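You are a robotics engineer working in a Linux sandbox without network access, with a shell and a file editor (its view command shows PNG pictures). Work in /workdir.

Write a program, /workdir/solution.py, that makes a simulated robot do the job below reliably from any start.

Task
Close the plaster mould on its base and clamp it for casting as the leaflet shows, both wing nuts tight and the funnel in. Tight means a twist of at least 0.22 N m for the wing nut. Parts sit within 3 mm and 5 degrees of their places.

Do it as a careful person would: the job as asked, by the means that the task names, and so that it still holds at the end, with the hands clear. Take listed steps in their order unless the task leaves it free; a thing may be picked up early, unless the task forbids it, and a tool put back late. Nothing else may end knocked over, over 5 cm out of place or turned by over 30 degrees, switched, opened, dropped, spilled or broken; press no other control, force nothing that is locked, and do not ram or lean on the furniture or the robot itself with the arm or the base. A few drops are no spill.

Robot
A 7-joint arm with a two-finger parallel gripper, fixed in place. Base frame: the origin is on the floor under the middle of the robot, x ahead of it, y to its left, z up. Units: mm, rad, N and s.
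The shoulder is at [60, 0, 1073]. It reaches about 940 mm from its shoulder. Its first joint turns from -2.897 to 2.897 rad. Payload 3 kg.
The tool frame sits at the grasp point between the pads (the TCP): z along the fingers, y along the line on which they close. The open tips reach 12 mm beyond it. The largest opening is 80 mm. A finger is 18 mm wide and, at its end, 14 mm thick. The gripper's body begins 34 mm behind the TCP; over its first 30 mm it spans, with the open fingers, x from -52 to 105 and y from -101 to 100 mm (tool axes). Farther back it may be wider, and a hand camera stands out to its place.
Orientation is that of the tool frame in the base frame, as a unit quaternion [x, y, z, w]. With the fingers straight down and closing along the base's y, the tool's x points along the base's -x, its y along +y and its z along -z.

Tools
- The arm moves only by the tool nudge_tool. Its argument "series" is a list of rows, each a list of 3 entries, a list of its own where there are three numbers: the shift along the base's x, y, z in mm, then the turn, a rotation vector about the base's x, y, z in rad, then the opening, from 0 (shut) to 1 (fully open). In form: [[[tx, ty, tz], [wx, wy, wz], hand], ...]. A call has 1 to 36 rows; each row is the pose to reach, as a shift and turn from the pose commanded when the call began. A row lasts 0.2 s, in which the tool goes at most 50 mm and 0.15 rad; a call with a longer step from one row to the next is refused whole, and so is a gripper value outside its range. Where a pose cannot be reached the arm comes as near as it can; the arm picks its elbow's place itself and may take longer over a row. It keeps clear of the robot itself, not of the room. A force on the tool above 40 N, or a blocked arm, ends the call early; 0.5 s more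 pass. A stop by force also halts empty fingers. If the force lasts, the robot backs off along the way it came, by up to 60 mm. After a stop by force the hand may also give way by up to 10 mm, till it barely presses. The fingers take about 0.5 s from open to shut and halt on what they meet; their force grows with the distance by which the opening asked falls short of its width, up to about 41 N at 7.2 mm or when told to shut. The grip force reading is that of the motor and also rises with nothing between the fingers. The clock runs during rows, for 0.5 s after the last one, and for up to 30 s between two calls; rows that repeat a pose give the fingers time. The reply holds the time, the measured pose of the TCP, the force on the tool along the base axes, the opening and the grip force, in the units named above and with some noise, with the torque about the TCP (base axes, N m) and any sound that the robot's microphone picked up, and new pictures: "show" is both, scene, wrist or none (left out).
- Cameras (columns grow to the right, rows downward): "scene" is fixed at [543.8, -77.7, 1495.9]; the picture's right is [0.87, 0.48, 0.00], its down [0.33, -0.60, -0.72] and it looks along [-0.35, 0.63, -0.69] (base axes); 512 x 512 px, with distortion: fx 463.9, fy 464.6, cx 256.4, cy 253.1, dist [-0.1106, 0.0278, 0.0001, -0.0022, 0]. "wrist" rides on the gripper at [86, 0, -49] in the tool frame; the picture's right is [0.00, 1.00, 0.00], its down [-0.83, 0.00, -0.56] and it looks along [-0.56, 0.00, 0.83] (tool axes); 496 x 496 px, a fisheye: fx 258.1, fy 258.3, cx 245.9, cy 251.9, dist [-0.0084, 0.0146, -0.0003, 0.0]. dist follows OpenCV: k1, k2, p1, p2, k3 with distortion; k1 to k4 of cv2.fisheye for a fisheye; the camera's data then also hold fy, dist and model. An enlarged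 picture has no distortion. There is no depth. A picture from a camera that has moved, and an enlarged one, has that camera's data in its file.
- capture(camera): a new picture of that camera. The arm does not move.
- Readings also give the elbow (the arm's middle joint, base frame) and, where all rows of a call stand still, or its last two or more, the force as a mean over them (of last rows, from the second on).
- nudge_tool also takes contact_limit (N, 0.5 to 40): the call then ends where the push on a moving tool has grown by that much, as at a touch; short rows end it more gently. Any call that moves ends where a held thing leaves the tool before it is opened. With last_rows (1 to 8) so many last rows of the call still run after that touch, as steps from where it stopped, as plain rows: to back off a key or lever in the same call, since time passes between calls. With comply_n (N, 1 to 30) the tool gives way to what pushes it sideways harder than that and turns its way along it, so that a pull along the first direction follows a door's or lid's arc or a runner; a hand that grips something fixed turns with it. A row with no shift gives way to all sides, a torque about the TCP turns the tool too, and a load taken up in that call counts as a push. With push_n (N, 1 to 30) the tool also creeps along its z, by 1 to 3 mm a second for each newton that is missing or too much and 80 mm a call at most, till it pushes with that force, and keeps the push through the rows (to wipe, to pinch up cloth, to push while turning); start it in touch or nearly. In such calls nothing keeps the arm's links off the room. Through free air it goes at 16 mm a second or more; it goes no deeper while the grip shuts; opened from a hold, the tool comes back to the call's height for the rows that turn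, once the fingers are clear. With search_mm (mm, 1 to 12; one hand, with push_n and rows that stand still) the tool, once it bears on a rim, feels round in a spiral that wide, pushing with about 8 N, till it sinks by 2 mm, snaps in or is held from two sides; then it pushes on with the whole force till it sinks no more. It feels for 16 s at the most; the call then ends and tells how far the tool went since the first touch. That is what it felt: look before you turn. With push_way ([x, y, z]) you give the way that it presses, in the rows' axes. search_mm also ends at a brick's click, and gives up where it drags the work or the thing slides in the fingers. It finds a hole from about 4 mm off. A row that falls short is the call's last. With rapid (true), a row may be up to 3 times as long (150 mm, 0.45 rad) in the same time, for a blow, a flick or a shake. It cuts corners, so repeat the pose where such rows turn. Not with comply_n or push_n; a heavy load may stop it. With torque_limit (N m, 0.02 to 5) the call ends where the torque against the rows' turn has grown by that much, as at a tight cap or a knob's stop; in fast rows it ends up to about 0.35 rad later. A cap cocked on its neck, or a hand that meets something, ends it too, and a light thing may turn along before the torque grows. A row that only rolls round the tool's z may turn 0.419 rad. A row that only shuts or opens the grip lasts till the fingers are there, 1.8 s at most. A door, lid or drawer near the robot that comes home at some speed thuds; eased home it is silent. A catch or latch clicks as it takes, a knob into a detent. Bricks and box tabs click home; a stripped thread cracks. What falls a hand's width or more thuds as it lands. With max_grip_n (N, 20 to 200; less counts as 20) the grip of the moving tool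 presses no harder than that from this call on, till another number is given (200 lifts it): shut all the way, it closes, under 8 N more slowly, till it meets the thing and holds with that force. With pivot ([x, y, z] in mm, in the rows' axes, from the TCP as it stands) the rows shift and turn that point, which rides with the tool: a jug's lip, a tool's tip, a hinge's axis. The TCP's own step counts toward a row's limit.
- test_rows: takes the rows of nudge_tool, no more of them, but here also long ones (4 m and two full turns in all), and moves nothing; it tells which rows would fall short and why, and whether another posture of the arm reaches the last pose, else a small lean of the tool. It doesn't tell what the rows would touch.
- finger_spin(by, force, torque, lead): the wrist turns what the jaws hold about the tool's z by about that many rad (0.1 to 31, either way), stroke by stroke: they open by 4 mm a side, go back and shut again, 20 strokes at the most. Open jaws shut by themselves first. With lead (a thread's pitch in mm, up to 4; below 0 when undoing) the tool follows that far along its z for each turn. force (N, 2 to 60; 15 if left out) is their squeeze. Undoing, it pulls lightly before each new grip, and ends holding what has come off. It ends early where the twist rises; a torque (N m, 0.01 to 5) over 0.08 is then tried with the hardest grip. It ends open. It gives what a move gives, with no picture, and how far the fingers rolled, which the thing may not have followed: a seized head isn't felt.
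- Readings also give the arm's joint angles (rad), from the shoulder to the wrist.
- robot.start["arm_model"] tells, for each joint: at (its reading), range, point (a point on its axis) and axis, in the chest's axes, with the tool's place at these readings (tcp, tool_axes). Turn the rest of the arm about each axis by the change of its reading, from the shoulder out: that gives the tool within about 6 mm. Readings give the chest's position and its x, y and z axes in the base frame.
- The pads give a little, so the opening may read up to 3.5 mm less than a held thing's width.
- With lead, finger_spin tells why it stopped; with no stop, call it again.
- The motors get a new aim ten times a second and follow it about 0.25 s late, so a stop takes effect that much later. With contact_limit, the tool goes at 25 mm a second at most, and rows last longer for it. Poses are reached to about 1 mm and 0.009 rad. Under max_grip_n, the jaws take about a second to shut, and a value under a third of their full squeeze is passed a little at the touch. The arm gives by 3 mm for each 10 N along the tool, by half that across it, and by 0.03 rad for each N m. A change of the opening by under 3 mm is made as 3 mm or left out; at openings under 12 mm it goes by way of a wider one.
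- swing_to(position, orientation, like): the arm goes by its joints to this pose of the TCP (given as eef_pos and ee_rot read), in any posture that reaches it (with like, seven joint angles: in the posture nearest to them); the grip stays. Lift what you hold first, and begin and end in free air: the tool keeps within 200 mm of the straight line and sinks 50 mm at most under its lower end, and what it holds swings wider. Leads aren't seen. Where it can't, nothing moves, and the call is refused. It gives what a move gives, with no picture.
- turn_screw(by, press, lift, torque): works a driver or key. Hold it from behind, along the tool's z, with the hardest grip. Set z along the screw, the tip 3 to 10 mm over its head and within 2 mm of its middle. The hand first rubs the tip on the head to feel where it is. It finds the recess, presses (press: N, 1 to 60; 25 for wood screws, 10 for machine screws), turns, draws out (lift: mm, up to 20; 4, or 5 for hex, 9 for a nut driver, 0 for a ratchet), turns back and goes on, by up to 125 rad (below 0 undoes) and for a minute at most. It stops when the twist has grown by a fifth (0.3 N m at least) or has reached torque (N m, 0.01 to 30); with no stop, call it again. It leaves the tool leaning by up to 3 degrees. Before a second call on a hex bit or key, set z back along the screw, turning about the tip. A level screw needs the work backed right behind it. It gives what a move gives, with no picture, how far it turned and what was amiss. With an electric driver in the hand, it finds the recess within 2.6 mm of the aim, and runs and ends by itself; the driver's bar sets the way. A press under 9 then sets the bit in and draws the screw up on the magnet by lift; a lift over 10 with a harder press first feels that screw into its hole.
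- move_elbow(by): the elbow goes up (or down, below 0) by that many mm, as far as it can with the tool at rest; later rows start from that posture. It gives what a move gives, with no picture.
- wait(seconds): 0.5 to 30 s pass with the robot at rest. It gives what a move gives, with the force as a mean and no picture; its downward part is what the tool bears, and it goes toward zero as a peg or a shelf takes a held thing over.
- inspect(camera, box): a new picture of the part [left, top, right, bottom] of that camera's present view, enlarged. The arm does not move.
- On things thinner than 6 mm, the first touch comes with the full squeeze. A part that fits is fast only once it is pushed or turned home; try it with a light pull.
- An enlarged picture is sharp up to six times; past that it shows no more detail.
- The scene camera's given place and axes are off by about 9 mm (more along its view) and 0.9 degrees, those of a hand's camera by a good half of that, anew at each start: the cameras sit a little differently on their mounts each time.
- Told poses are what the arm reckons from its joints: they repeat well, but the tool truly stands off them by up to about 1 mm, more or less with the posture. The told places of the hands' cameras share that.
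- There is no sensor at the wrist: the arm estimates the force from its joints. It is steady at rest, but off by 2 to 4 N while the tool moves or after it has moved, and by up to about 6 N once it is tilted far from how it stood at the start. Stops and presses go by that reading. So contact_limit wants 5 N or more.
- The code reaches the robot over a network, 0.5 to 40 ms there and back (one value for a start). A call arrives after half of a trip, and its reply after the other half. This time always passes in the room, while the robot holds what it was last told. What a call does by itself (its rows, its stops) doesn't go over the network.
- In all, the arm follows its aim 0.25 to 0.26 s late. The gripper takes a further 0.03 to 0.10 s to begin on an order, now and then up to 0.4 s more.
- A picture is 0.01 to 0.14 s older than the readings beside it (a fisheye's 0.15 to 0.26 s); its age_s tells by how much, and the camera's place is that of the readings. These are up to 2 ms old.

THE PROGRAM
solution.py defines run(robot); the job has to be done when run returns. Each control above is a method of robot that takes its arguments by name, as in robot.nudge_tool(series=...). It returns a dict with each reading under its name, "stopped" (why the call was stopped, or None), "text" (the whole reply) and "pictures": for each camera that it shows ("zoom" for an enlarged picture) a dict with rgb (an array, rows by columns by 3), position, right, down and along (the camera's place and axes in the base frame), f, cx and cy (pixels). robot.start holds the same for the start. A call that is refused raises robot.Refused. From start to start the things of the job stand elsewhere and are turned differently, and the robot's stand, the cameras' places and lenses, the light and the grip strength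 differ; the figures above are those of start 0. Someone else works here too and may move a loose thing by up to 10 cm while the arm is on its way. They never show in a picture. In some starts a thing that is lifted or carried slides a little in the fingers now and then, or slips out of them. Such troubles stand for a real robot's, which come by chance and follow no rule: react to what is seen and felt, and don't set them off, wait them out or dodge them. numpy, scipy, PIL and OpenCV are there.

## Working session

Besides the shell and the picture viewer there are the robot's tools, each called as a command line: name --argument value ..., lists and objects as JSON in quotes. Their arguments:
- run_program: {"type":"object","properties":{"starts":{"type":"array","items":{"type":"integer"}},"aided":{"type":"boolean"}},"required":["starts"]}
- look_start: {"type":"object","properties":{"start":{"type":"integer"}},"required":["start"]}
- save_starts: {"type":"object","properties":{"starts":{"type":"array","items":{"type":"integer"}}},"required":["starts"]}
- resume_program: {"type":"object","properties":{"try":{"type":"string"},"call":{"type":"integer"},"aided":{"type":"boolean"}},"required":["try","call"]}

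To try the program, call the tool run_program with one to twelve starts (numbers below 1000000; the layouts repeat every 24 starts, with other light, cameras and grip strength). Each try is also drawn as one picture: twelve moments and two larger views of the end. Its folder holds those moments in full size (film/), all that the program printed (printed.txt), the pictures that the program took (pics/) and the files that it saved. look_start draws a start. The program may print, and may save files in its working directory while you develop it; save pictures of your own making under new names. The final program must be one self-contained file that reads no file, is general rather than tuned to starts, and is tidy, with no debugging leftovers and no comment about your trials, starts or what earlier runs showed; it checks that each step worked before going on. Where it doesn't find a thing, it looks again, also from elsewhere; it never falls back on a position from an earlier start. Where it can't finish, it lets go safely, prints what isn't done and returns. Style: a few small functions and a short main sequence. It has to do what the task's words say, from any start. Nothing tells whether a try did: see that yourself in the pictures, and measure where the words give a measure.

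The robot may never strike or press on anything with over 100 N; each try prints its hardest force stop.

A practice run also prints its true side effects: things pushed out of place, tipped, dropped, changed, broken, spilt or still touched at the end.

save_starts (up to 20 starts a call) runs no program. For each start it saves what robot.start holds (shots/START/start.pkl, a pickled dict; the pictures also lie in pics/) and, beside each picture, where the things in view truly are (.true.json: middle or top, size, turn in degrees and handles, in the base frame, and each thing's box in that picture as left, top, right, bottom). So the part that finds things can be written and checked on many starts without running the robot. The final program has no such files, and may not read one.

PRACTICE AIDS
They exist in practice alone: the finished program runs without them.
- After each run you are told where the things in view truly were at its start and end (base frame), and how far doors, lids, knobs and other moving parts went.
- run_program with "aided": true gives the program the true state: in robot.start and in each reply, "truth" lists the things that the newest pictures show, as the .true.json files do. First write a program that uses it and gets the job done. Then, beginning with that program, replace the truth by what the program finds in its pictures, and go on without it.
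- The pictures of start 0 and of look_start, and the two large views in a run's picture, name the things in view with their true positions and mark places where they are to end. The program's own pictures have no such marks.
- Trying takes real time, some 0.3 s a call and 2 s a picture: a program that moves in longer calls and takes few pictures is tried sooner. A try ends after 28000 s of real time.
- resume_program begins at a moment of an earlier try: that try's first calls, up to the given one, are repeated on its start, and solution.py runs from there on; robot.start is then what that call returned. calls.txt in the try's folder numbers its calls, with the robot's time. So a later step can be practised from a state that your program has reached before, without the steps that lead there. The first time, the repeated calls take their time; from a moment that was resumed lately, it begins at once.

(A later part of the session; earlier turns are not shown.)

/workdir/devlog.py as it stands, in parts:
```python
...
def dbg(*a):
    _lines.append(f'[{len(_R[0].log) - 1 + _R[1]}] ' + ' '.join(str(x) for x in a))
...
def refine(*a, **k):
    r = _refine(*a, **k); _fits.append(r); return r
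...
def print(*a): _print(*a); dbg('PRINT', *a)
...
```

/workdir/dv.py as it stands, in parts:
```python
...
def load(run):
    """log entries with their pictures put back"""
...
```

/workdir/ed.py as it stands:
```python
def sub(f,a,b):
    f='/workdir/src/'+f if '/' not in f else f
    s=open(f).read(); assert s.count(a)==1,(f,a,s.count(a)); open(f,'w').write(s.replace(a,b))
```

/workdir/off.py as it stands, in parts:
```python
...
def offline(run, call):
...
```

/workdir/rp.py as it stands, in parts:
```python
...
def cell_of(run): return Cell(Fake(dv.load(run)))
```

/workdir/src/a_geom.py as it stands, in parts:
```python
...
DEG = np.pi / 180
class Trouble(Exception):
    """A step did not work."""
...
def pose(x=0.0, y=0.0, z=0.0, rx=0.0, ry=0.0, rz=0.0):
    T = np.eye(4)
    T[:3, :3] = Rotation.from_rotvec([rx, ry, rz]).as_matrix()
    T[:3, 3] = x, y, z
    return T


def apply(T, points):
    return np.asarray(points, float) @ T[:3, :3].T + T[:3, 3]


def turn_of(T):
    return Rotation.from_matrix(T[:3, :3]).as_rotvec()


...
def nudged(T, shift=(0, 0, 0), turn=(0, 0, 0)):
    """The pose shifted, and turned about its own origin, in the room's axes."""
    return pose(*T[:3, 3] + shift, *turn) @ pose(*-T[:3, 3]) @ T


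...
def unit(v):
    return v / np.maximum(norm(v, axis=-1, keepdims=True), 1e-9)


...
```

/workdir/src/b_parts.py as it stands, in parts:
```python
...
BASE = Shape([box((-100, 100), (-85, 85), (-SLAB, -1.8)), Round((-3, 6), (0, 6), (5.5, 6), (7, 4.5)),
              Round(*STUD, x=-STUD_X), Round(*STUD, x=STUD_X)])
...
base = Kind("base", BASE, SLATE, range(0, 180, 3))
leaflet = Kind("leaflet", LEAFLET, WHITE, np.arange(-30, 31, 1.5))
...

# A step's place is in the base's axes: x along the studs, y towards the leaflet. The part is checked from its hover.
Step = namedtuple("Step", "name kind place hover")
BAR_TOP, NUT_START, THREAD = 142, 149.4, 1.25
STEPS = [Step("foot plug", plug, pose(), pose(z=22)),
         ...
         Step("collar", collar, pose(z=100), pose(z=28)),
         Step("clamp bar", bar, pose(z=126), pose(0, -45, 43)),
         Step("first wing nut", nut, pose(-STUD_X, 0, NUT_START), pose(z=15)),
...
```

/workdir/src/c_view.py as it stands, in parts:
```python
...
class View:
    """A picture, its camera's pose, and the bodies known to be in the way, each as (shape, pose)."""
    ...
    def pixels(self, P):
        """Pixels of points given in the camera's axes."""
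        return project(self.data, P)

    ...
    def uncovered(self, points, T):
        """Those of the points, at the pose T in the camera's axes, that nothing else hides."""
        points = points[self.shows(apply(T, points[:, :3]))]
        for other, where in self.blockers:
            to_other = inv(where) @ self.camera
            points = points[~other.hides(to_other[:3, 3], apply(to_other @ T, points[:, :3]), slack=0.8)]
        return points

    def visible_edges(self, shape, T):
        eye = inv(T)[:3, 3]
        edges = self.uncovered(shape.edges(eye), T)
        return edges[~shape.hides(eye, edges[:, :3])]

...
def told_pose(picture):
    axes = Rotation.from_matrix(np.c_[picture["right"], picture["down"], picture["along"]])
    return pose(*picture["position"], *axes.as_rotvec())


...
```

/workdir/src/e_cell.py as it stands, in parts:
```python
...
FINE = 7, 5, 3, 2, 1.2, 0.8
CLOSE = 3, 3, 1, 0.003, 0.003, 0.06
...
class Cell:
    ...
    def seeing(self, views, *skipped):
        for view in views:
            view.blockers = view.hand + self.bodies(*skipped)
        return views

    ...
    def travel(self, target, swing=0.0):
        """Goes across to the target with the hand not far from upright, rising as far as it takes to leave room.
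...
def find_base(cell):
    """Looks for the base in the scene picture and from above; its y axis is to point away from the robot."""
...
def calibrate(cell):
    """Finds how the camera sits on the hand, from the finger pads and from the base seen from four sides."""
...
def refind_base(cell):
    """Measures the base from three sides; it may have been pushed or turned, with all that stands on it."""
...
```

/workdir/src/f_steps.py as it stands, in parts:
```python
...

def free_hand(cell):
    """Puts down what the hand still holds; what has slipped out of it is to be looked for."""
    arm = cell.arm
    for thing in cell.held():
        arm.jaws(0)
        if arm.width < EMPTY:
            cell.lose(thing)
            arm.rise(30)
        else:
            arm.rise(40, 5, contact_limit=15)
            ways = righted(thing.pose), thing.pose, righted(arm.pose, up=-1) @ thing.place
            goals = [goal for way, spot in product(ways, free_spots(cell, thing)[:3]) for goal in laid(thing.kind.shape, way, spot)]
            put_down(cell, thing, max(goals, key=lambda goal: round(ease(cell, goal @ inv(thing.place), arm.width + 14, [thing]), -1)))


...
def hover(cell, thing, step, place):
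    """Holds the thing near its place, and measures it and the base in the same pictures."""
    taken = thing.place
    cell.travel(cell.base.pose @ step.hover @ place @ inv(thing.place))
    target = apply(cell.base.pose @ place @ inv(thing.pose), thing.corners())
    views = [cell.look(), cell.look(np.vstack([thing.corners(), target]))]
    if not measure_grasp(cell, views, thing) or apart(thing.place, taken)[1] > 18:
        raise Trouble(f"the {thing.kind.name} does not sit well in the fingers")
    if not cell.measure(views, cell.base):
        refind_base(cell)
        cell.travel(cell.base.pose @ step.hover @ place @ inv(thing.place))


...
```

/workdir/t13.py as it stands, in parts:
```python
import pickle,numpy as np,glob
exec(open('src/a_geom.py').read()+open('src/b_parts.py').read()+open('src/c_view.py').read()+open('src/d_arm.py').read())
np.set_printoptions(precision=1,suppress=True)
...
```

View /workdir/v/a.png

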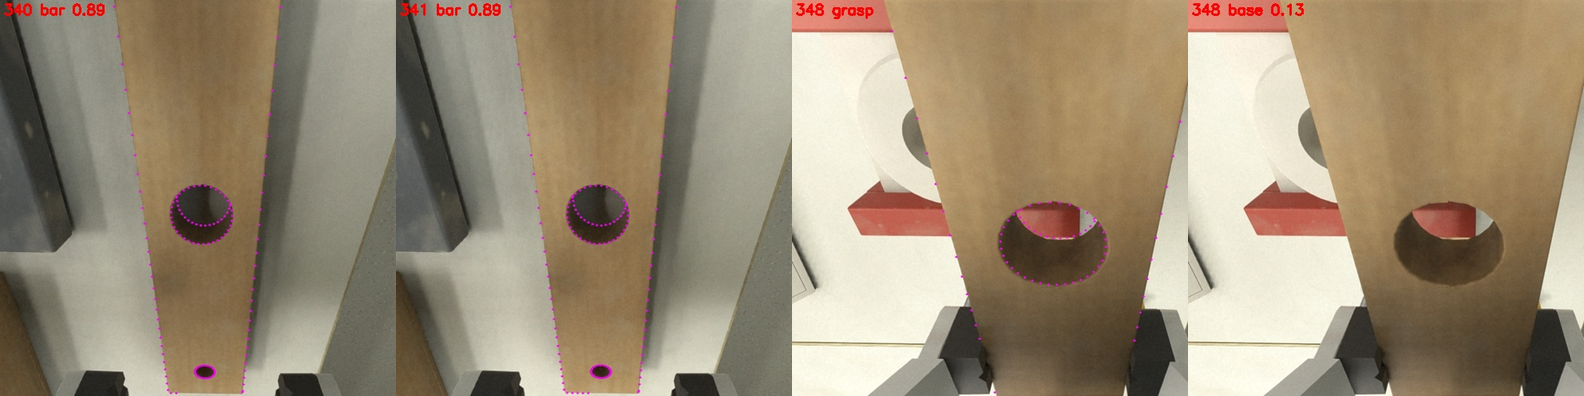

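```bash
cd /workdir && python3 - <<'E'
import glob,re,pickle,numpy as np
for f in sorted(glob.glob('runs/0[234]*/dbg.txt')):
    L=open(f).read().split('\n')
    for i,l in enumerate(L):
        if 'grasp bar' in l and 'measure base' in L[i+1]:
            n=int(l[1:l.index(']')]); S=pickle.load(open(f.replace('dbg.txt','states.pkl'),'rb')).get(n)
            if not S: continue
            P=np.array([t[2] for t in S['things'] if t[1]=='arm'][0]); print(f[9:17],'x %.0f pitch %.0f'%(P[0,3],np.degrees(np.arcsin(P[0,2]))),L[i+1].split()[3],end=' | ')
E
echo; cat replay.py rp.py | head -60
```

```text
start24/ x 78 pitch -0 0.83 | start25/ x 46 pitch 0 0.82 | start29/ x -79 pitch 0 0.80 | start30/ x -46 pitch -0 0.73 | start34/ x -62 pitch -3 0.80 | start51/ x 73 pitch 11 0.84 | start12/ x 77 pitch -1 0.79 | start12/ x 76 pitch 6 0.82 | start12/ x 76 pitch 6 0.81 | start13/ x 44 pitch 5 0.80 | start14/ x -71 pitch -13 0.77 | start15/ x 78 pitch 0 0.79 | start17/ x -74 pitch -12 0.76 | start18/ x 30 pitch 24 0.83 | start18/ x 30 pitch 24 0.85 | start19/ x -30 pitch -24 0.79 | start19/ x -30 pitch -24 0.75 | start20/ x -30 pitch -24 0.84 | start20/ x -30 pitch -24 0.76 | start22/ x 30 pitch 24 0.84 | start22/ x 30 pitch 24 0.86 | start242 x 0 pitch 0 0.86 | start242 x 1 pitch 1 0.85 | start243 x 29 pitch 24 0.83 | start243 x 29 pitch 24 0.88 | start249 x 18 pitch 42 0.88 | start249 x 18 pitch 43 0.84 | start251 x 0 pitch -0 0.88 | start251 x 1 pitch 0 0.86 | start252 x 30 pitch 24 0.73 | start252 x 27 pitch 30 0.75 | start252 x 27 pitch 30 0.73 | start256 x 0 pitch 0 0.86 | start256 x 1 pitch 1 0.86 | start261 x 40 pitch 0 0.13 | start261 x 0 pitch 0 0.72 | start261 x 0 pitch 0 0.88 | start263 x -0 pitch -0 0.88 | start263 x 0 pitch 0 0.90 | 
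"""replay.py RUN...: runs solution.py against the logged replies of a run (same call order), prints dbg."""
import sys, os, dv
class End(BaseException): pass
class Fake:
    class Refused(Exception): pass
    def __init__(s, L): s.L = L; s.start = L[0][2]; s.i = 0
    def __getattr__(s, name):
        def g(**k):
            s.i += 1
            if s.i >= len(s.L) or s.L[s.i][0] != name: raise End(f'log ends or differs at {s.i}: {name}')
            return s.L[s.i][2]
        return g
for run in sys.argv[1:]:
    os.chdir('/workdir'); L = dv.load(run); G = {}; exec(compile(open('solution.py').read(), 'solution.py', 'exec'), G)
    d = f'/tmp/rp/{run}'; os.system(f'rm -rf {d}; mkdir -p {d}'); os.chdir(d)
    print('==', run); G['run'](Fake(L)); print(open('dbg.txt').read())
    print([(t['centre'], t['yaw']) for n, k, r in L for t in r.get('truth') or [] if t['name'] in ('leaflet',)][:1])
import dv, off
from off import *
class End(BaseException): pass
class Fake:
    class Refused(Exception): pass
    def __init__(s, L): s.L = L; s.start = L[0][2]; s.i = 0
    def __getattr__(s, name):
        def g(**k):
            s.i += 1
            if s.i >= len(s.L) or s.L[s.i][0] != name: raise End(f'log ends or differs at {s.i}: {name}')
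            return s.L[s.i][2]
        return g
def cell_of(run): return Cell(Fake(dv.load(run)))
```

```bash
cd /workdir && cat dv.py | head -30; cat > t24.py <<'E'
exec(open('off.py').read())
import dv
run='040_start261'; L=dv.load(run)
def view_at(c,i):
    pic=list(L[i][2]['pictures'].values())[0]; tool=told_pose(pic)@inv(c.told_mount); j=max(k for k in range(i) if 'eef_pos' in L[k][2]); tool[:3,3]=L[j][2]['eef_pos']; c.arm.pose=tool
    return View(pic,tool@c.mount,c.white,tool,L[j][2]['gripper_width'])
def draw(v,shape,T):
    im=v.data['rgb'].copy(); Tc=inv(v.camera)@T
    for u,w in v.pixels(apply(Tc,v.visible_edges(shape,Tc)[:,:3])): cv2.circle(im,(int(u),int(w)),1,(255,0,255),-1)
    core=v.uncovered(shape.core,Tc)
    for u,w in v.pixels(apply(Tc,core)): cv2.circle(im,(int(u),int(w)),2,(0,255,0),-1)
    return im
if __name__=='__main__':
  c=offline(run,348); ims=[]
  for i in range(346,355):
    if L[i][2].get('pictures'):
        v=view_at(c,i); c.seeing([v],c.base); print(i,len(v.visible_edges(BASE,inv(v.camera)@c.base.pose)),len(BASE.creases),refine([v],base,c.base.pose,CLOSE,FINE)[1]); ims.append(cv2.resize(draw(v,BASE,c.base.pose),(400,400)))
  cv2.imwrite('v/a.png',np.hstack(ims)[...,::-1])
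E
python3 t24.py
```

```text
import pickle, sys, numpy as np, cv2
from PIL import Image
np.set_printoptions(precision=2,suppress=True,linewidth=160)
def draw(view, items, scale=1):
    im=view.data['rgb'].copy()
    if scale!=1: im=cv2.resize(im,None,fx=scale,fy=scale,interpolation=cv2.INTER_CUBIC)
    for shape,T in items:
        Tc=np.linalg.inv(view.camera)@T
        e=view.visible_edges(shape,Tc)
        for u,v in (view.pixels(e[:,:3]@Tc[:3,:3].T+Tc[:3,3])+.5)*scale-.5:
            cv2.circle(im,(int(round(u*16)),int(round(v*16))),14,(255,0,255),-1,cv2.LINE_AA,4)
    return im
def sheet(ims,cols,path,scale=1):
    h=max(i.shape[0] for i in ims);w=max(i.shape[1] for i in ims)
    M=np.zeros((h*((len(ims)+cols-1)//cols),w*cols,3),np.uint8)
    for k,i in enumerate(ims): M[k//cols*h:k//cols*h+i.shape[0],k%cols*w:k%cols*w+i.shape[1]]=i
    if scale!=1: M=cv2.resize(M,None,fx=scale,fy=scale,interpolation=cv2.INTER_AREA)
    Image.fromarray(M).save(path)
import glob
def load(run):
    """log entries with their pictures put back"""
    L=pickle.load(open(f'runs/{run}/log.pkl','rb'))
    files=sorted(glob.glob(f'runs/{run}/pics/*.png'),key=lambda f:(int(f.split('/')[-1].split('_')[0]),f))
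    i=0; last=None
    for n,k,r in L:
        if 'eef_pos' in r: last=r
        r['last']=last
        for c in sorted(r['pictures']):
            assert c in files[i],(c,files[i])
            r['pictures'][c]['rgb']=np.array(Image.open(files[i]).convert('RGB')); r['pictures'][c]['file']=files[i]; i+=1
347 14 563 0.1345343580871402
348 0 563 0.0
350 0 563 0.0
352 9 563 0.09114025512022819
354 8 563 0.0718519505285319
```

View /workdir/v/a.png

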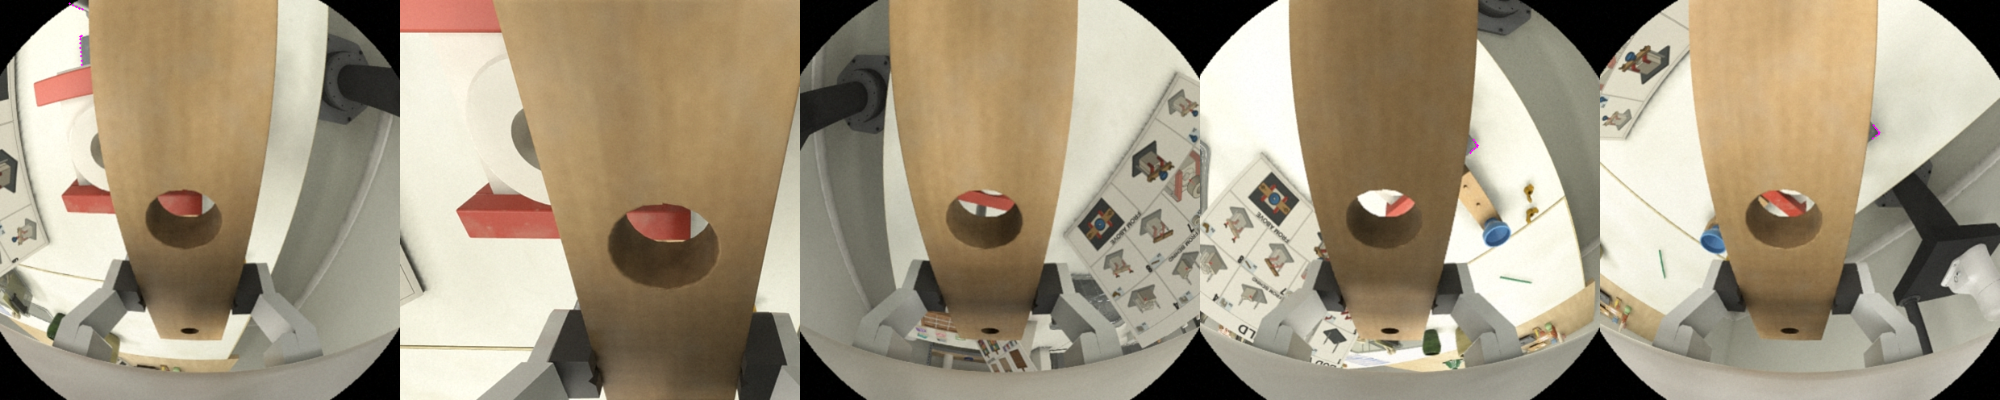

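```bash
cd /workdir && cat > /tmp/e.py <<'E'
from ed import sub
sub('f_steps.py','''    taken = thing.place
    cell.travel(cell.base.pose @ step.hover @ place @ inv(thing.place))
''','''    taken, tool = thing.place, cell.base.pose @ step.hover @ place @ inv(thing.place)
    cell.travel(nudged(tool, step.stand_off * unit(tool[:3, 0] * [1, 1, 0])))
''')
sub('f_steps.py','''        refind_base(cell)
        cell.travel(cell.base.pose @ step.hover @ place @ inv(thing.place))
''','''        free_hand(cell)
        refind_base(cell)
        raise Trouble("the base was not seen where it had been")
''')
sub('b_parts.py','''# A step's place is in the base's axes: x along the studs, y towards the leaflet. The part is checked from its hover.
Step = namedtuple("Step", "name kind place hover")''','''# A step's place is in the base's axes: x along the studs, y towards the leaflet. The part is checked from its
# hover; the hand stands off towards the camera's side where the part would hide the base.
Step = namedtuple("Step", "name kind place hover stand_off", defaults=[0])''')
sub('b_parts.py','pose(0, -45, 43))','pose(0, -45, 43), 45)')
E
PYTHONPATH=. python3 /tmp/e.py; cat > t25.py <<'E'
from rp import *
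import glob
fm=off.fit_mount; fp=off.fit_pads
def fit_mount(pv,views,mount,slab):
    r=fm(pv,views,mount,slab); print('   %.2f'%r[0],'from',slab[:2,3],'to',r[2][:3,3],'mount',r[1][:3,3],turn_of(inv(c.told_mount)@r[1])/DEG); return r
off.fit_mount=fit_mount
for run in sys.argv[1:]:
    c=cell_of(run); print(run)
    for k in range(2):
        try: find_base(c); calibrate(c); break
        except Trouble as e: print(e)
E
python3 t25.py 040_start243
```

```text
040_start243
   0.36 from [680.9  55.8] to [682.4  59.8 768.8] mount [ 87.   -3.1 -44.7] [-0.7  0.6 -0. ]
   0.33 from [671.9  55.8] to [675.3  59.6 774.3] mount [ 88.6  -2.2 -47.1] [-1.9  0.4  0.5]
   0.34 from [689.9  55.8] to [684.7  60.3 768.2] mount [ 86.5  -0.7 -42.8] [-1.   0.3 -0.2]
   0.34 from [680.9  64.8] to [679.9  65.9 768.9] mount [ 89.4  -3.8 -46. ] [-0.7  1.3  2.2]
   0.40 from [671.9  64.8] to [675.3  63.4 770.2] mount [ 86.3   2.1 -48.1] [-0.9  0.2  1.1]
   0.45 from [689.9  64.8] to [685.8  68.4 771.9] mount [ 91.5   4.6 -51.1] [-0.5 -0.   0.1]
   0.30 from [681.   46.8] to [682.7  48.7 766.4] mount [ 89.   -4.9 -42.4] [-0.8  0.8  0.1]
   0.32 from [672.   46.8] to [674.5  47.8 768.4] mount [ 87.7  -2.3 -41.7] [-1.9  0.1  0.3]
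   0.32 from [690.   46.8] to [688.4  48.5 763.9] mount [ 84.9  -3.4 -46.6] [1.2 0.8 0.2]
the pictures of the base do not agree
   0.78 from [679.2  69.1] to [679.7  70.  768. ] mount [ 88.5  10.7 -47.7] [-0.4 -0.   0.3]
```

```bash
cd /workdir && ls && wc -l src/*.py && cat build.sh && cat t25.py
```

```text
C1.npy
a.txt
b.txt
base_dev.py
build.sh
calls.py
devlog.py
dims.py
dv.py
e1.py
ed.py
el.py
ev.sh
mc.py
mc3.txt
mc7.txt
mc9.txt
mkres.py
mont.py
off.py
pics
replay.py
res.py
rp.py
rs.sh
runs
seg.sh
shots
shots.sh
solution.py
src
src_v1
start0
summ.py
t1.py
t10.py
t11.py
t12.py
t13.py
t14.py
t15.py
t16.py
t17.py
t18.py
t19.py
t2.py
t20.py
t21.py
t22.py
t23.py
t24.py
t25.py
t3.py
t4.py
t5.py
t6.py
t7.py
t8.py
t9.py
v
x1.py
x2.py
x3.py
x4.py
  199 src/a_geom.py
  180 src/b_parts.py
  103 src/c_search.py
  134 src/c_view.py
  119 src/d_arm.py
  325 src/e_cell.py
  426 src/f_steps.py
   36 src/z_main.py
 1522 total
#!/bin/bash
# build.sh [dev [extra.py]]
cd /workdir
cat src/a_geom.py src/b_parts.py src/c_view.py src/c_search.py src/d_*.py src/e_*.py $(ls src/[f-y]_*.py 2>/dev/null) src/z_main.py > solution.py
if [ "$1" = dev ]; then cat devlog.py $2 >> solution.py; fi
python3 -c "exec(open('solution.py').read())" && wc -l solution.py
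from rp import *
import glob
fm=off.fit_mount; fp=off.fit_pads
def fit_mount(pv,views,mount,slab):
    r=fm(pv,views,mount,slab); print('   %.2f'%r[0],'from',slab[:2,3],'to',r[2][:3,3],'mount',r[1][:3,3],turn_of(inv(c.told_mount)@r[1])/DEG); return r
off.fit_mount=fit_mount
for run in sys.argv[1:]:
    c=cell_of(run); print(run)
    for k in range(2):
        try: find_base(c); calibrate(c); break
        except Trouble as e: print(e)
```

```bash
cd /workdir && cat src/e_cell.py
```

```text
# ---------------------------------------------------------------- what is where

SURE, CERTAIN = 0.45, 0.62
RAISED, ADRIFT = (-0.25, 0.25), (-0.85, 0.85)  # how far the elbow may stand aside
FINE = 7, 5, 3, 2, 1.2, 0.8
CLOSE = 3, 3, 1, 0.003, 0.003, 0.06
ROUGH = 8, 8, 12, 0.02, 0.02, 0.08
LOOSE = 4, 4, 4, 0.15, 0.15, 0.15


class Thing:
    """A part that has been found. Its place is its pose on its carrier, or on the table if there is none.

    Its step is the one it has served for, and its stops are the spots where it has been put down.
    """

    def __init__(self, kind, where):
        self.kind, self.carrier, self.place, self.step, self.stops = kind, None, where, None, []

    @property
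    def pose(self):
        return self.carrier.pose @ self.place if self.carrier else self.place

    @property
    def middle(self):
        return apply(self.pose, self.kind.shape.middle)

    @property
    def upright(self):
        return tilt(self.pose) < 6 * DEG

    def put(self, where, carrier=None):
        self.carrier, self.place = carrier, inv(carrier.pose) @ where if carrier else where

    @contextmanager
    def supposed_at(self, where):
        before = self.carrier, self.place
        self.put(where)
        yield
        self.carrier, self.place = before

    def corners(self, margin=0):
        low, high = self.kind.shape.low - margin, self.kind.shape.high + margin
        return apply(self.pose, [np.where([i & 1, i & 2, i & 4], high, low) for i in range(8)])


class Cell:
    """The arm, its camera and the things round it. Snags are poses that the hand could not get to."""

    def __init__(self, robot):
        self.robot, self.arm, self.lens = robot, Arm(robot), robot.start["pictures"]["wrist"]
        self.mount = self.told_mount = inv(self.arm.pose) @ told_pose(self.lens)
        self.things, self.snags, self.base, self.white, self.last_seen = [], [], None, None, None

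    def all(self, kind):
        return [thing for thing in self.things if thing.kind is kind]

    def loose(self):
        return [thing for thing in self.things if thing.kind.grips and not thing.step]

    def held(self):
        return [thing for thing in self.things if thing.carrier is self.arm]

    def bodies(self, *skipped):
        return [(thing.kind.shape, thing.pose) for thing in self.things if thing not in skipped]

    def lose(self, thing):
        """Forgets where the thing is, so that it will be looked for."""
        self.last_seen = thing.middle
        self.things.remove(thing)

    def look(self, points=None):
        """A picture from the hand; enlarged to the points, if they are given."""
        if points is None:
            picture = self.robot.capture(camera="wrist")["pictures"]["wrist"]
        else:
            pixels = np.clip(project(self.lens, apply(inv(self.arm.pose @ self.mount), points)), 60, 440)
            middle, size = (pixels.max(0) + pixels.min(0)) / 2, np.clip(np.ptp(pixels, axis=0).max() / 2 + 12, 42, 130)
            middle = np.clip(middle, size + 20, 476 - size)
            picture = self.robot.inspect(camera="wrist", box=[int(n) for n in (*middle - size, *middle + size)])
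            picture = picture["pictures"]["zoom"]
        tool = told_pose(picture) @ inv(self.told_mount)
        tool[:3, 3] = self.arm.pose[:3, 3]
        self.arm.pose = tool
        self.white = colour_cast(picture) if self.base is None else self.white
        return View(picture, tool @ self.mount, self.white, tool, self.arm.width)

    def seeing(self, views, *skipped):
        for view in views:
            view.blockers = view.hand + self.bodies(*skipped)
        return views

    def best_fit(self, views, kind, guesses, spread=LEVEL, skipped=(), count=8):
        """The best pose, with its score, that the first guesses lead to; none may lie inside another thing."""
        core = kind.shape.core[kind.shape.core[:, 2] > 0] if kind is funnel else kind.shape.core

        def free(T):
            return all(np.mean(shape.depth(apply(inv(where) @ T, core)) > 1.5) < 0.04 for shape, where in self.bodies(*skipped))

        fits = [refine(self.seeing(views, *skipped), kind, T, spread) for T in islice(filter(free, guesses), count)]
        return max((f for f in fits if free(f[0])), key=lambda f: f[1], default=(None, 0))

    def spot(self, views, kind, centre, reach, spread=LEVEL, skipped=(), least=SURE):
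        """The pose of a part of this kind that stands near the centre, or None."""
        found, score = self.best_fit(views, kind, search(views, kind, centre, reach), spread, skipped)
        return found if score > least else None

    def measure(self, views, thing, spread=CLOSE):
        """Corrects the pose of an upright thing that has hardly moved; tells whether the pictures bear it out."""
        found, score = refine(self.seeing(views, thing), thing.kind, righted(thing.pose), spread, FINE)
        if score > SURE:
            thing.put(found, thing.carrier)
        return score > SURE

    def room(self, tool, opening, skipped=(), load=(), swings=RAISED):
        """The least gap between the hand, with its load, and anything else."""
        hand = [(PALM, tool), (CAMERA, tool)] + [(WRIST, self.arm.wrist(tool, swing)) for swing in swings]
        hand += [(shape, tool @ held) for shape, held in load]
        above_table = min(lowest(*part) for part in hand) - TABLE
        hand.append((fingers(round(opening)), pose(z=5) @ tool))
        return min([above_table] + [gap(*part, *body) for part in hand for body in self.bodies(*skipped)])

    def travel(self, target, swing=0.0):
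        """Goes across to the target with the hand not far from upright, rising as far as it takes to leave room.

        The elbow drifts on the way; it is set again before the wrist comes down among the things.
        """
        arm, held = self.arm, self.held()
        load, opening = [(thing.kind.shape, thing.place) for thing in held], max(arm.width, arm.opening)
        height, step = (arm.aim[2, 3], 30) if held else (max(arm.aim[2, 3], target[2, 3]), 40)
        height = max(height, TABLE + 300) if swing else height
        stations, poses = [arm.aim, righted(arm.aim, 25 * DEG, -1), righted(target, 25 * DEG, -1), target], [arm.aim]
        if apart(arm.aim, target)[1] < 20:
            stations = [arm.aim, target]

        def lifted(T):
            return arm.within_reach(pose(z=height - T[2, 3]) @ T)

        for T in (T for leg in zip(stations, stations[1:]) for T in arm.path(*leg, step - 8)):
            while height < TABLE + 380 and self.room(lifted(T), opening, held, load, ADRIFT) < 12:
                height += 15
            for corner in lifted(poses[-1]), lifted(T):
                if max(apart(poses[-1], corner)) > 0.01:
                    poses += arm.path(poses[-1], corner, step, 0.14)
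        across, down = poses[1:], arm.path(poses[-1], target, step) + [target]
        low = swing or min(lowest(WRIST, arm.wrist(target, drift)) for drift in ADRIFT) < TABLE + 280
        if not (arm.follow(across) and arm.set_elbow(swing) and arm.follow(down) if low else arm.follow(across + down)):
            self.snags.append(target)
            raise Trouble(f"the arm did not get through ({arm.stop})")


# ---------------------------------------------------------------- finding things

STOCK = (leaflet, 1), (bar, 1), (rest, 1), (half, 2), (yoke, 2), (collar, 1), (plug, 1), (funnel, 1), (nut, 2)
LOOKOUTS = [tool_at((x, y, z), towards * DEG) for x, y, z, towards in (
    (0, -30, 300, -90), (-250, -40, 280, -90), (250, -40, 280, -90), (-150, 70, 290, 180), (150, 70, 290, 0),
    (-200, 60, 240, -90), (200, 60, 240, -90), (0, 40, 260, 0), (-200, -90, 220, 0), (200, -90, 220, 180))]


def level_pose(point, towards, z=TABLE + SLAB):
    return pose(point[0], point[1], z, rz=towards)


def views_from(cell, lookouts, points=None):
    for lookout in lookouts:
        if cell.arm.strain(lookout) < np.inf:
            cell.travel(lookout)
            yield cell.look(points)


def find_base(cell):
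    """Looks for the base in the scene picture and from above; its y axis is to point away from the robot."""
    arm, scene = cell.arm, cell.robot.start["pictures"]["scene"]

    def facing(T):
        return level_pose(T[:, 3], heading(T) + np.pi * (T[:2, 1] @ (T[:2, 3] - arm.shoulder[:2]) < 0))

    cell.things, cell.base, scene = [], None, View(scene, told_pose(scene), colour_cast(scene))
    guesses = (T for T in search([scene], base, level_pose(arm.shoulder, 0), (800, 800))
               if 450 < norm(T[:2, 3] - arm.shoulder[:2]) < 800)
    guess, _ = cell.best_fit([scene], base, guesses, ROUGH, count=25)
    around = [level_pose(arm.shoulder, turn * DEG) @ pose(y=580) for turn in (-45, -10, -80)]
    for centre in around if guess is None else [facing(guess)] + around:
        # The hand may stand beside the robot's own post, so it goes across before it rises.
        arm.move(pose(*centre[:2, 3] - arm.aim[:2, 3]) @ arm.aim)
        cell.travel(centre @ LOOKOUTS[0])
        views = [cell.look()]
        found, score = max((cell.best_fit(views, base, search(views, base, centre @ pose(z=z), (280, 250)), ROUGH)
                            for z in (0, -8, 8, -16, 16)), key=lambda fitted: fitted[1])
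        if score > SURE:
            cell.base = Thing(base, facing(found))
            cell.things.append(cell.base)
            return
    raise Trouble("the base was not found")


def fit_pads(view, mount):
    """The camera's pose on the hand, shifted so that the finger pads are seen where they are."""
    starts = [mount @ pose(*shift) for shift in product((0, -5, 5), (0, -5, 5), (0, -7, 7, -14, 14))]
    fits = [(*fit([(view, PADS, lambda x: inv(pose(*x) @ start))], [4] * 3, (6, 4, 3, 2, 1)), start) for start in starts]
    x, _, start = max(fits, key=lambda fitted: fitted[1])
    return pose(*x) @ start


def fit_mount(pad_view, views, mount, slab):
    """Fits the camera's pose on the hand together with that of the base; returns a score and both poses."""
    spread = [2, 2, 3, 0.01, 0.01, 0.01, 6, 6, 2, 0.02, 0.01] + [0.4, 0.4, 0.4, 0.001, 0.001, 0.001] * len(views)
    for reaches in (16, 12, 9, 6, 4), (8, 5, 3, 2, 1.2), (2, 1.2, 0.8, 0.6):
        links = [(pad_view, PADS, lambda x: inv(mount @ pose(*x[:6])) @ pose(*mount[:3, 3] * x[10]))]
        for i, view in enumerate(views):
            view.camera = view.tool @ mount
            links.append((view, BASE, lambda x, tool=view.tool, i=11 + 6 * i: inv(
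                tool @ pose(*x[i:i + 6]) @ mount @ pose(*x[:6])) @ slab @ pose(*x[6:9], rz=x[9])))
        x, support = fit(links, spread, reaches)
        mount, slab = mount @ pose(*x[:6]), slab @ pose(*x[6:9], rz=x[9])
    return support, mount, slab


def calibrate(cell):
    """Finds how the camera sits on the hand, from the finger pads and from the base seen from four sides."""
    cell.arm.jaws(40)
    pad_view = cell.look(apply(cell.arm.pose, [[0, -34, 3], [0, 34, 3]]))
    pad_view.blockers, cell.arm.opening = [], 20
    views = list(views_from(cell, [cell.base.pose @ tool_at((0, 0, 60), towards * DEG, pitch * DEG) @ pose(50, 0, -165)
                                   for towards, pitch in ((-150, 10), (-90, -20), (0, 15), (80, 0))], cell.base.corners()))
    mount, best = fit_pads(pad_view, cell.mount), (0, cell.mount, cell.base.pose)
    slab = pad_view.tool @ mount @ inv(pad_view.camera) @ cell.base.pose
    for x, y in product((0, -9, 9), repeat=2):
        if best[0] < 0.74:
            fitted = fit_mount(pad_view, views, mount, level_pose(slab[:, 3], heading(slab)) @ pose(x, y))
            best = max(best, fitted, key=lambda fitted: fitted[0])
    support, cell.mount, cell.base.place = best
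    if support < CERTAIN:
        raise Trouble("the pictures of the base do not agree")


def survey(cell):
    """Looks from more and more places for the things as they are set out, on the table and on the rest."""
    views, table = [], cell.base.pose @ pose(z=-SLAB)
    for view in views_from(cell, [cell.base.pose @ lookout for lookout in LOOKOUTS]):
        views.append(view)
        for kind, count in STOCK if len(views) >= 3 else ():
            if kind in (nut, funnel):
                grounds = [(holder.pose @ pose(z=30), (80, 16), LEVEL, [holder]) for holder in cell.all(rest)]
            else:
                grounds = [(table @ pose(y=320), (130, 100), LEVEL, (), 0.35) if kind is leaflet else (table, (420, 260))]
            for ground in grounds * (count - len(cell.all(kind))):
                found = cell.spot(views, kind, *ground)
                if found is not None:
                    cell.things.append(Thing(kind, found))
        if len(cell.things) > sum(count for _, count in STOCK):
            break
    cell.last_seen = table[:3, 3]


def vantages(cell, point, heights):
    """Three poses of the hand from which the camera sees the point from different sides, as freely as may be."""
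    arm, ring, options = cell.arm, point + 12 * np.array([X, -X, Y, -Y]), []
    for towards in np.arange(0, 360, 30) * DEG:
        poses = [arm.within_reach(tool_at(point, towards) @ pose(15, 0, -height)) for height in heights]
        for T in [T for T in poses if arm.strain(T) < np.inf and cell.room(T, 60) > 15][:1]:
            eye = (T @ cell.mount)[:3, 3]
            hidden = [shape.hides(apply(inv(where), eye), apply(inv(where), ring)) for shape, where in cell.bodies()]
            options.append((np.any(hidden, axis=0).mean(), towards, T))
    chosen = []
    for _ in range(3):
        chosen += sorted(options, key=lambda o: o[0] + sum(max(0, np.cos(o[1] - c[1])) for c in chosen))[:1]
    return sorted((T for *_, T in chosen), key=arm.twist)


def refind_base(cell):
    """Measures the base from three sides; it may have been pushed or turned, with all that stands on it."""
    before, fits = cell.base.pose, []
    views = list(views_from(cell, vantages(cell, cell.base.middle, (200, 260))))
    for guess in [before, *islice(search(views, base, before, (120, 120)), 12)] if views else []:
        with cell.base.supposed_at(guess @ pose(rz=np.pi * (apart(guess, before)[1] > 90))):
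            fits.append(refine(cell.seeing(views, cell.base), base, cell.base.pose, CLOSE, FINE))
    found, score = max(fits, key=lambda fitted: fitted[1], default=(None, 0))
    if score < SURE:
        raise Trouble("the base is not seen")
    cell.base.put(found)


def fit_anyhow(cell, views, kind, centre, reach):
    """Poses and scores, the best first, for a part within reach of the centre that may have come to lie in any way."""
    grounds = [nudged(centre, (0, 0, z - centre[2, 3])) for z in TABLE + np.array([0, SLAB, SLAB + 105])
               if abs(z - centre[2, 3]) < reach[2] + kind.shape.radius]
    ways = [None] + [pose(rx=rx * DEG, ry=ry * DEG) for rx, ry in kind.falls]
    sources = [(search(views, kind, ground, reach[:2], way), 4) for ground in grounds for way in ways]
    sources.append(([cell.base.pose @ step.place for step in STEPS if step.kind is kind], 2))
    if kind.colour is not WHITE:
        sources.append((tumble(views, kind, centre, reach, cell.things), 30))
    fits = [cell.best_fit(views, kind, guesses, LOOSE, count=count) for guesses, count in sources]
    return sorted((f for f in fits if f[1]), key=lambda f: 0.1 * (tilt(f[0]) > 120 * DEG) - f[1])


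def suspects(cell, views, kind, centre, reach):
    """Up to three different poses that far pictures suggest for a part: by its colour, or by its edges if it is white."""
    chosen = []
    for T in ((T for T, _ in fit_anyhow(cell, views, kind, centre, reach)) if kind.colour is WHITE
              else tumble(views, kind, centre, reach, cell.things)):
        if len(chosen) < 3 and all(norm(Thing(kind, T).middle - other.middle) > 35 for other in chosen):
            chosen.append(Thing(kind, T))
    return chosen


def seek(cell, kind):
    """Finds a part that has got away: first round where it was last seen, then on the whole table."""
    near, towards = np.append(cell.last_seen[:2], TABLE + 10), heading(cell.base.pose)
    cell.arm.opening = 70
    if norm(near[:2] - cell.base.middle[:2]) < 130:
        refind_base(cell)
    for point, reach, lookouts in ((near, (160, 160, 100), vantages(cell, near, (250, 300))),
                                   (cell.base.middle, (420, 240, 100), [cell.base.pose @ T for T in LOOKOUTS[:7]])):
        for thing in suspects(cell, list(views_from(cell, lookouts)), kind, level_pose(point, towards, TABLE + 90), reach):
            views = list(views_from(cell, vantages(cell, thing.middle, (120, 170, 220, 280)), thing.corners(12)))
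            fits = fit_anyhow(cell, views, kind, pose(*thing.middle), [15 + kind.shape.radius / 2] * 3) if views else []
            for found in [found for found, score in fits if score > CERTAIN][:1]:
                if kind in (bar, collar) and tilt(found) > np.pi / 2:
                    found = found @ pose(z=kind.shape.high[2], rx=np.pi)
                cell.things.append(Thing(kind, pose(z=max(0, TABLE - lowest(kind.shape, found))) @ found))
                return
    raise Trouble(f"the {kind.name} is not found")
```

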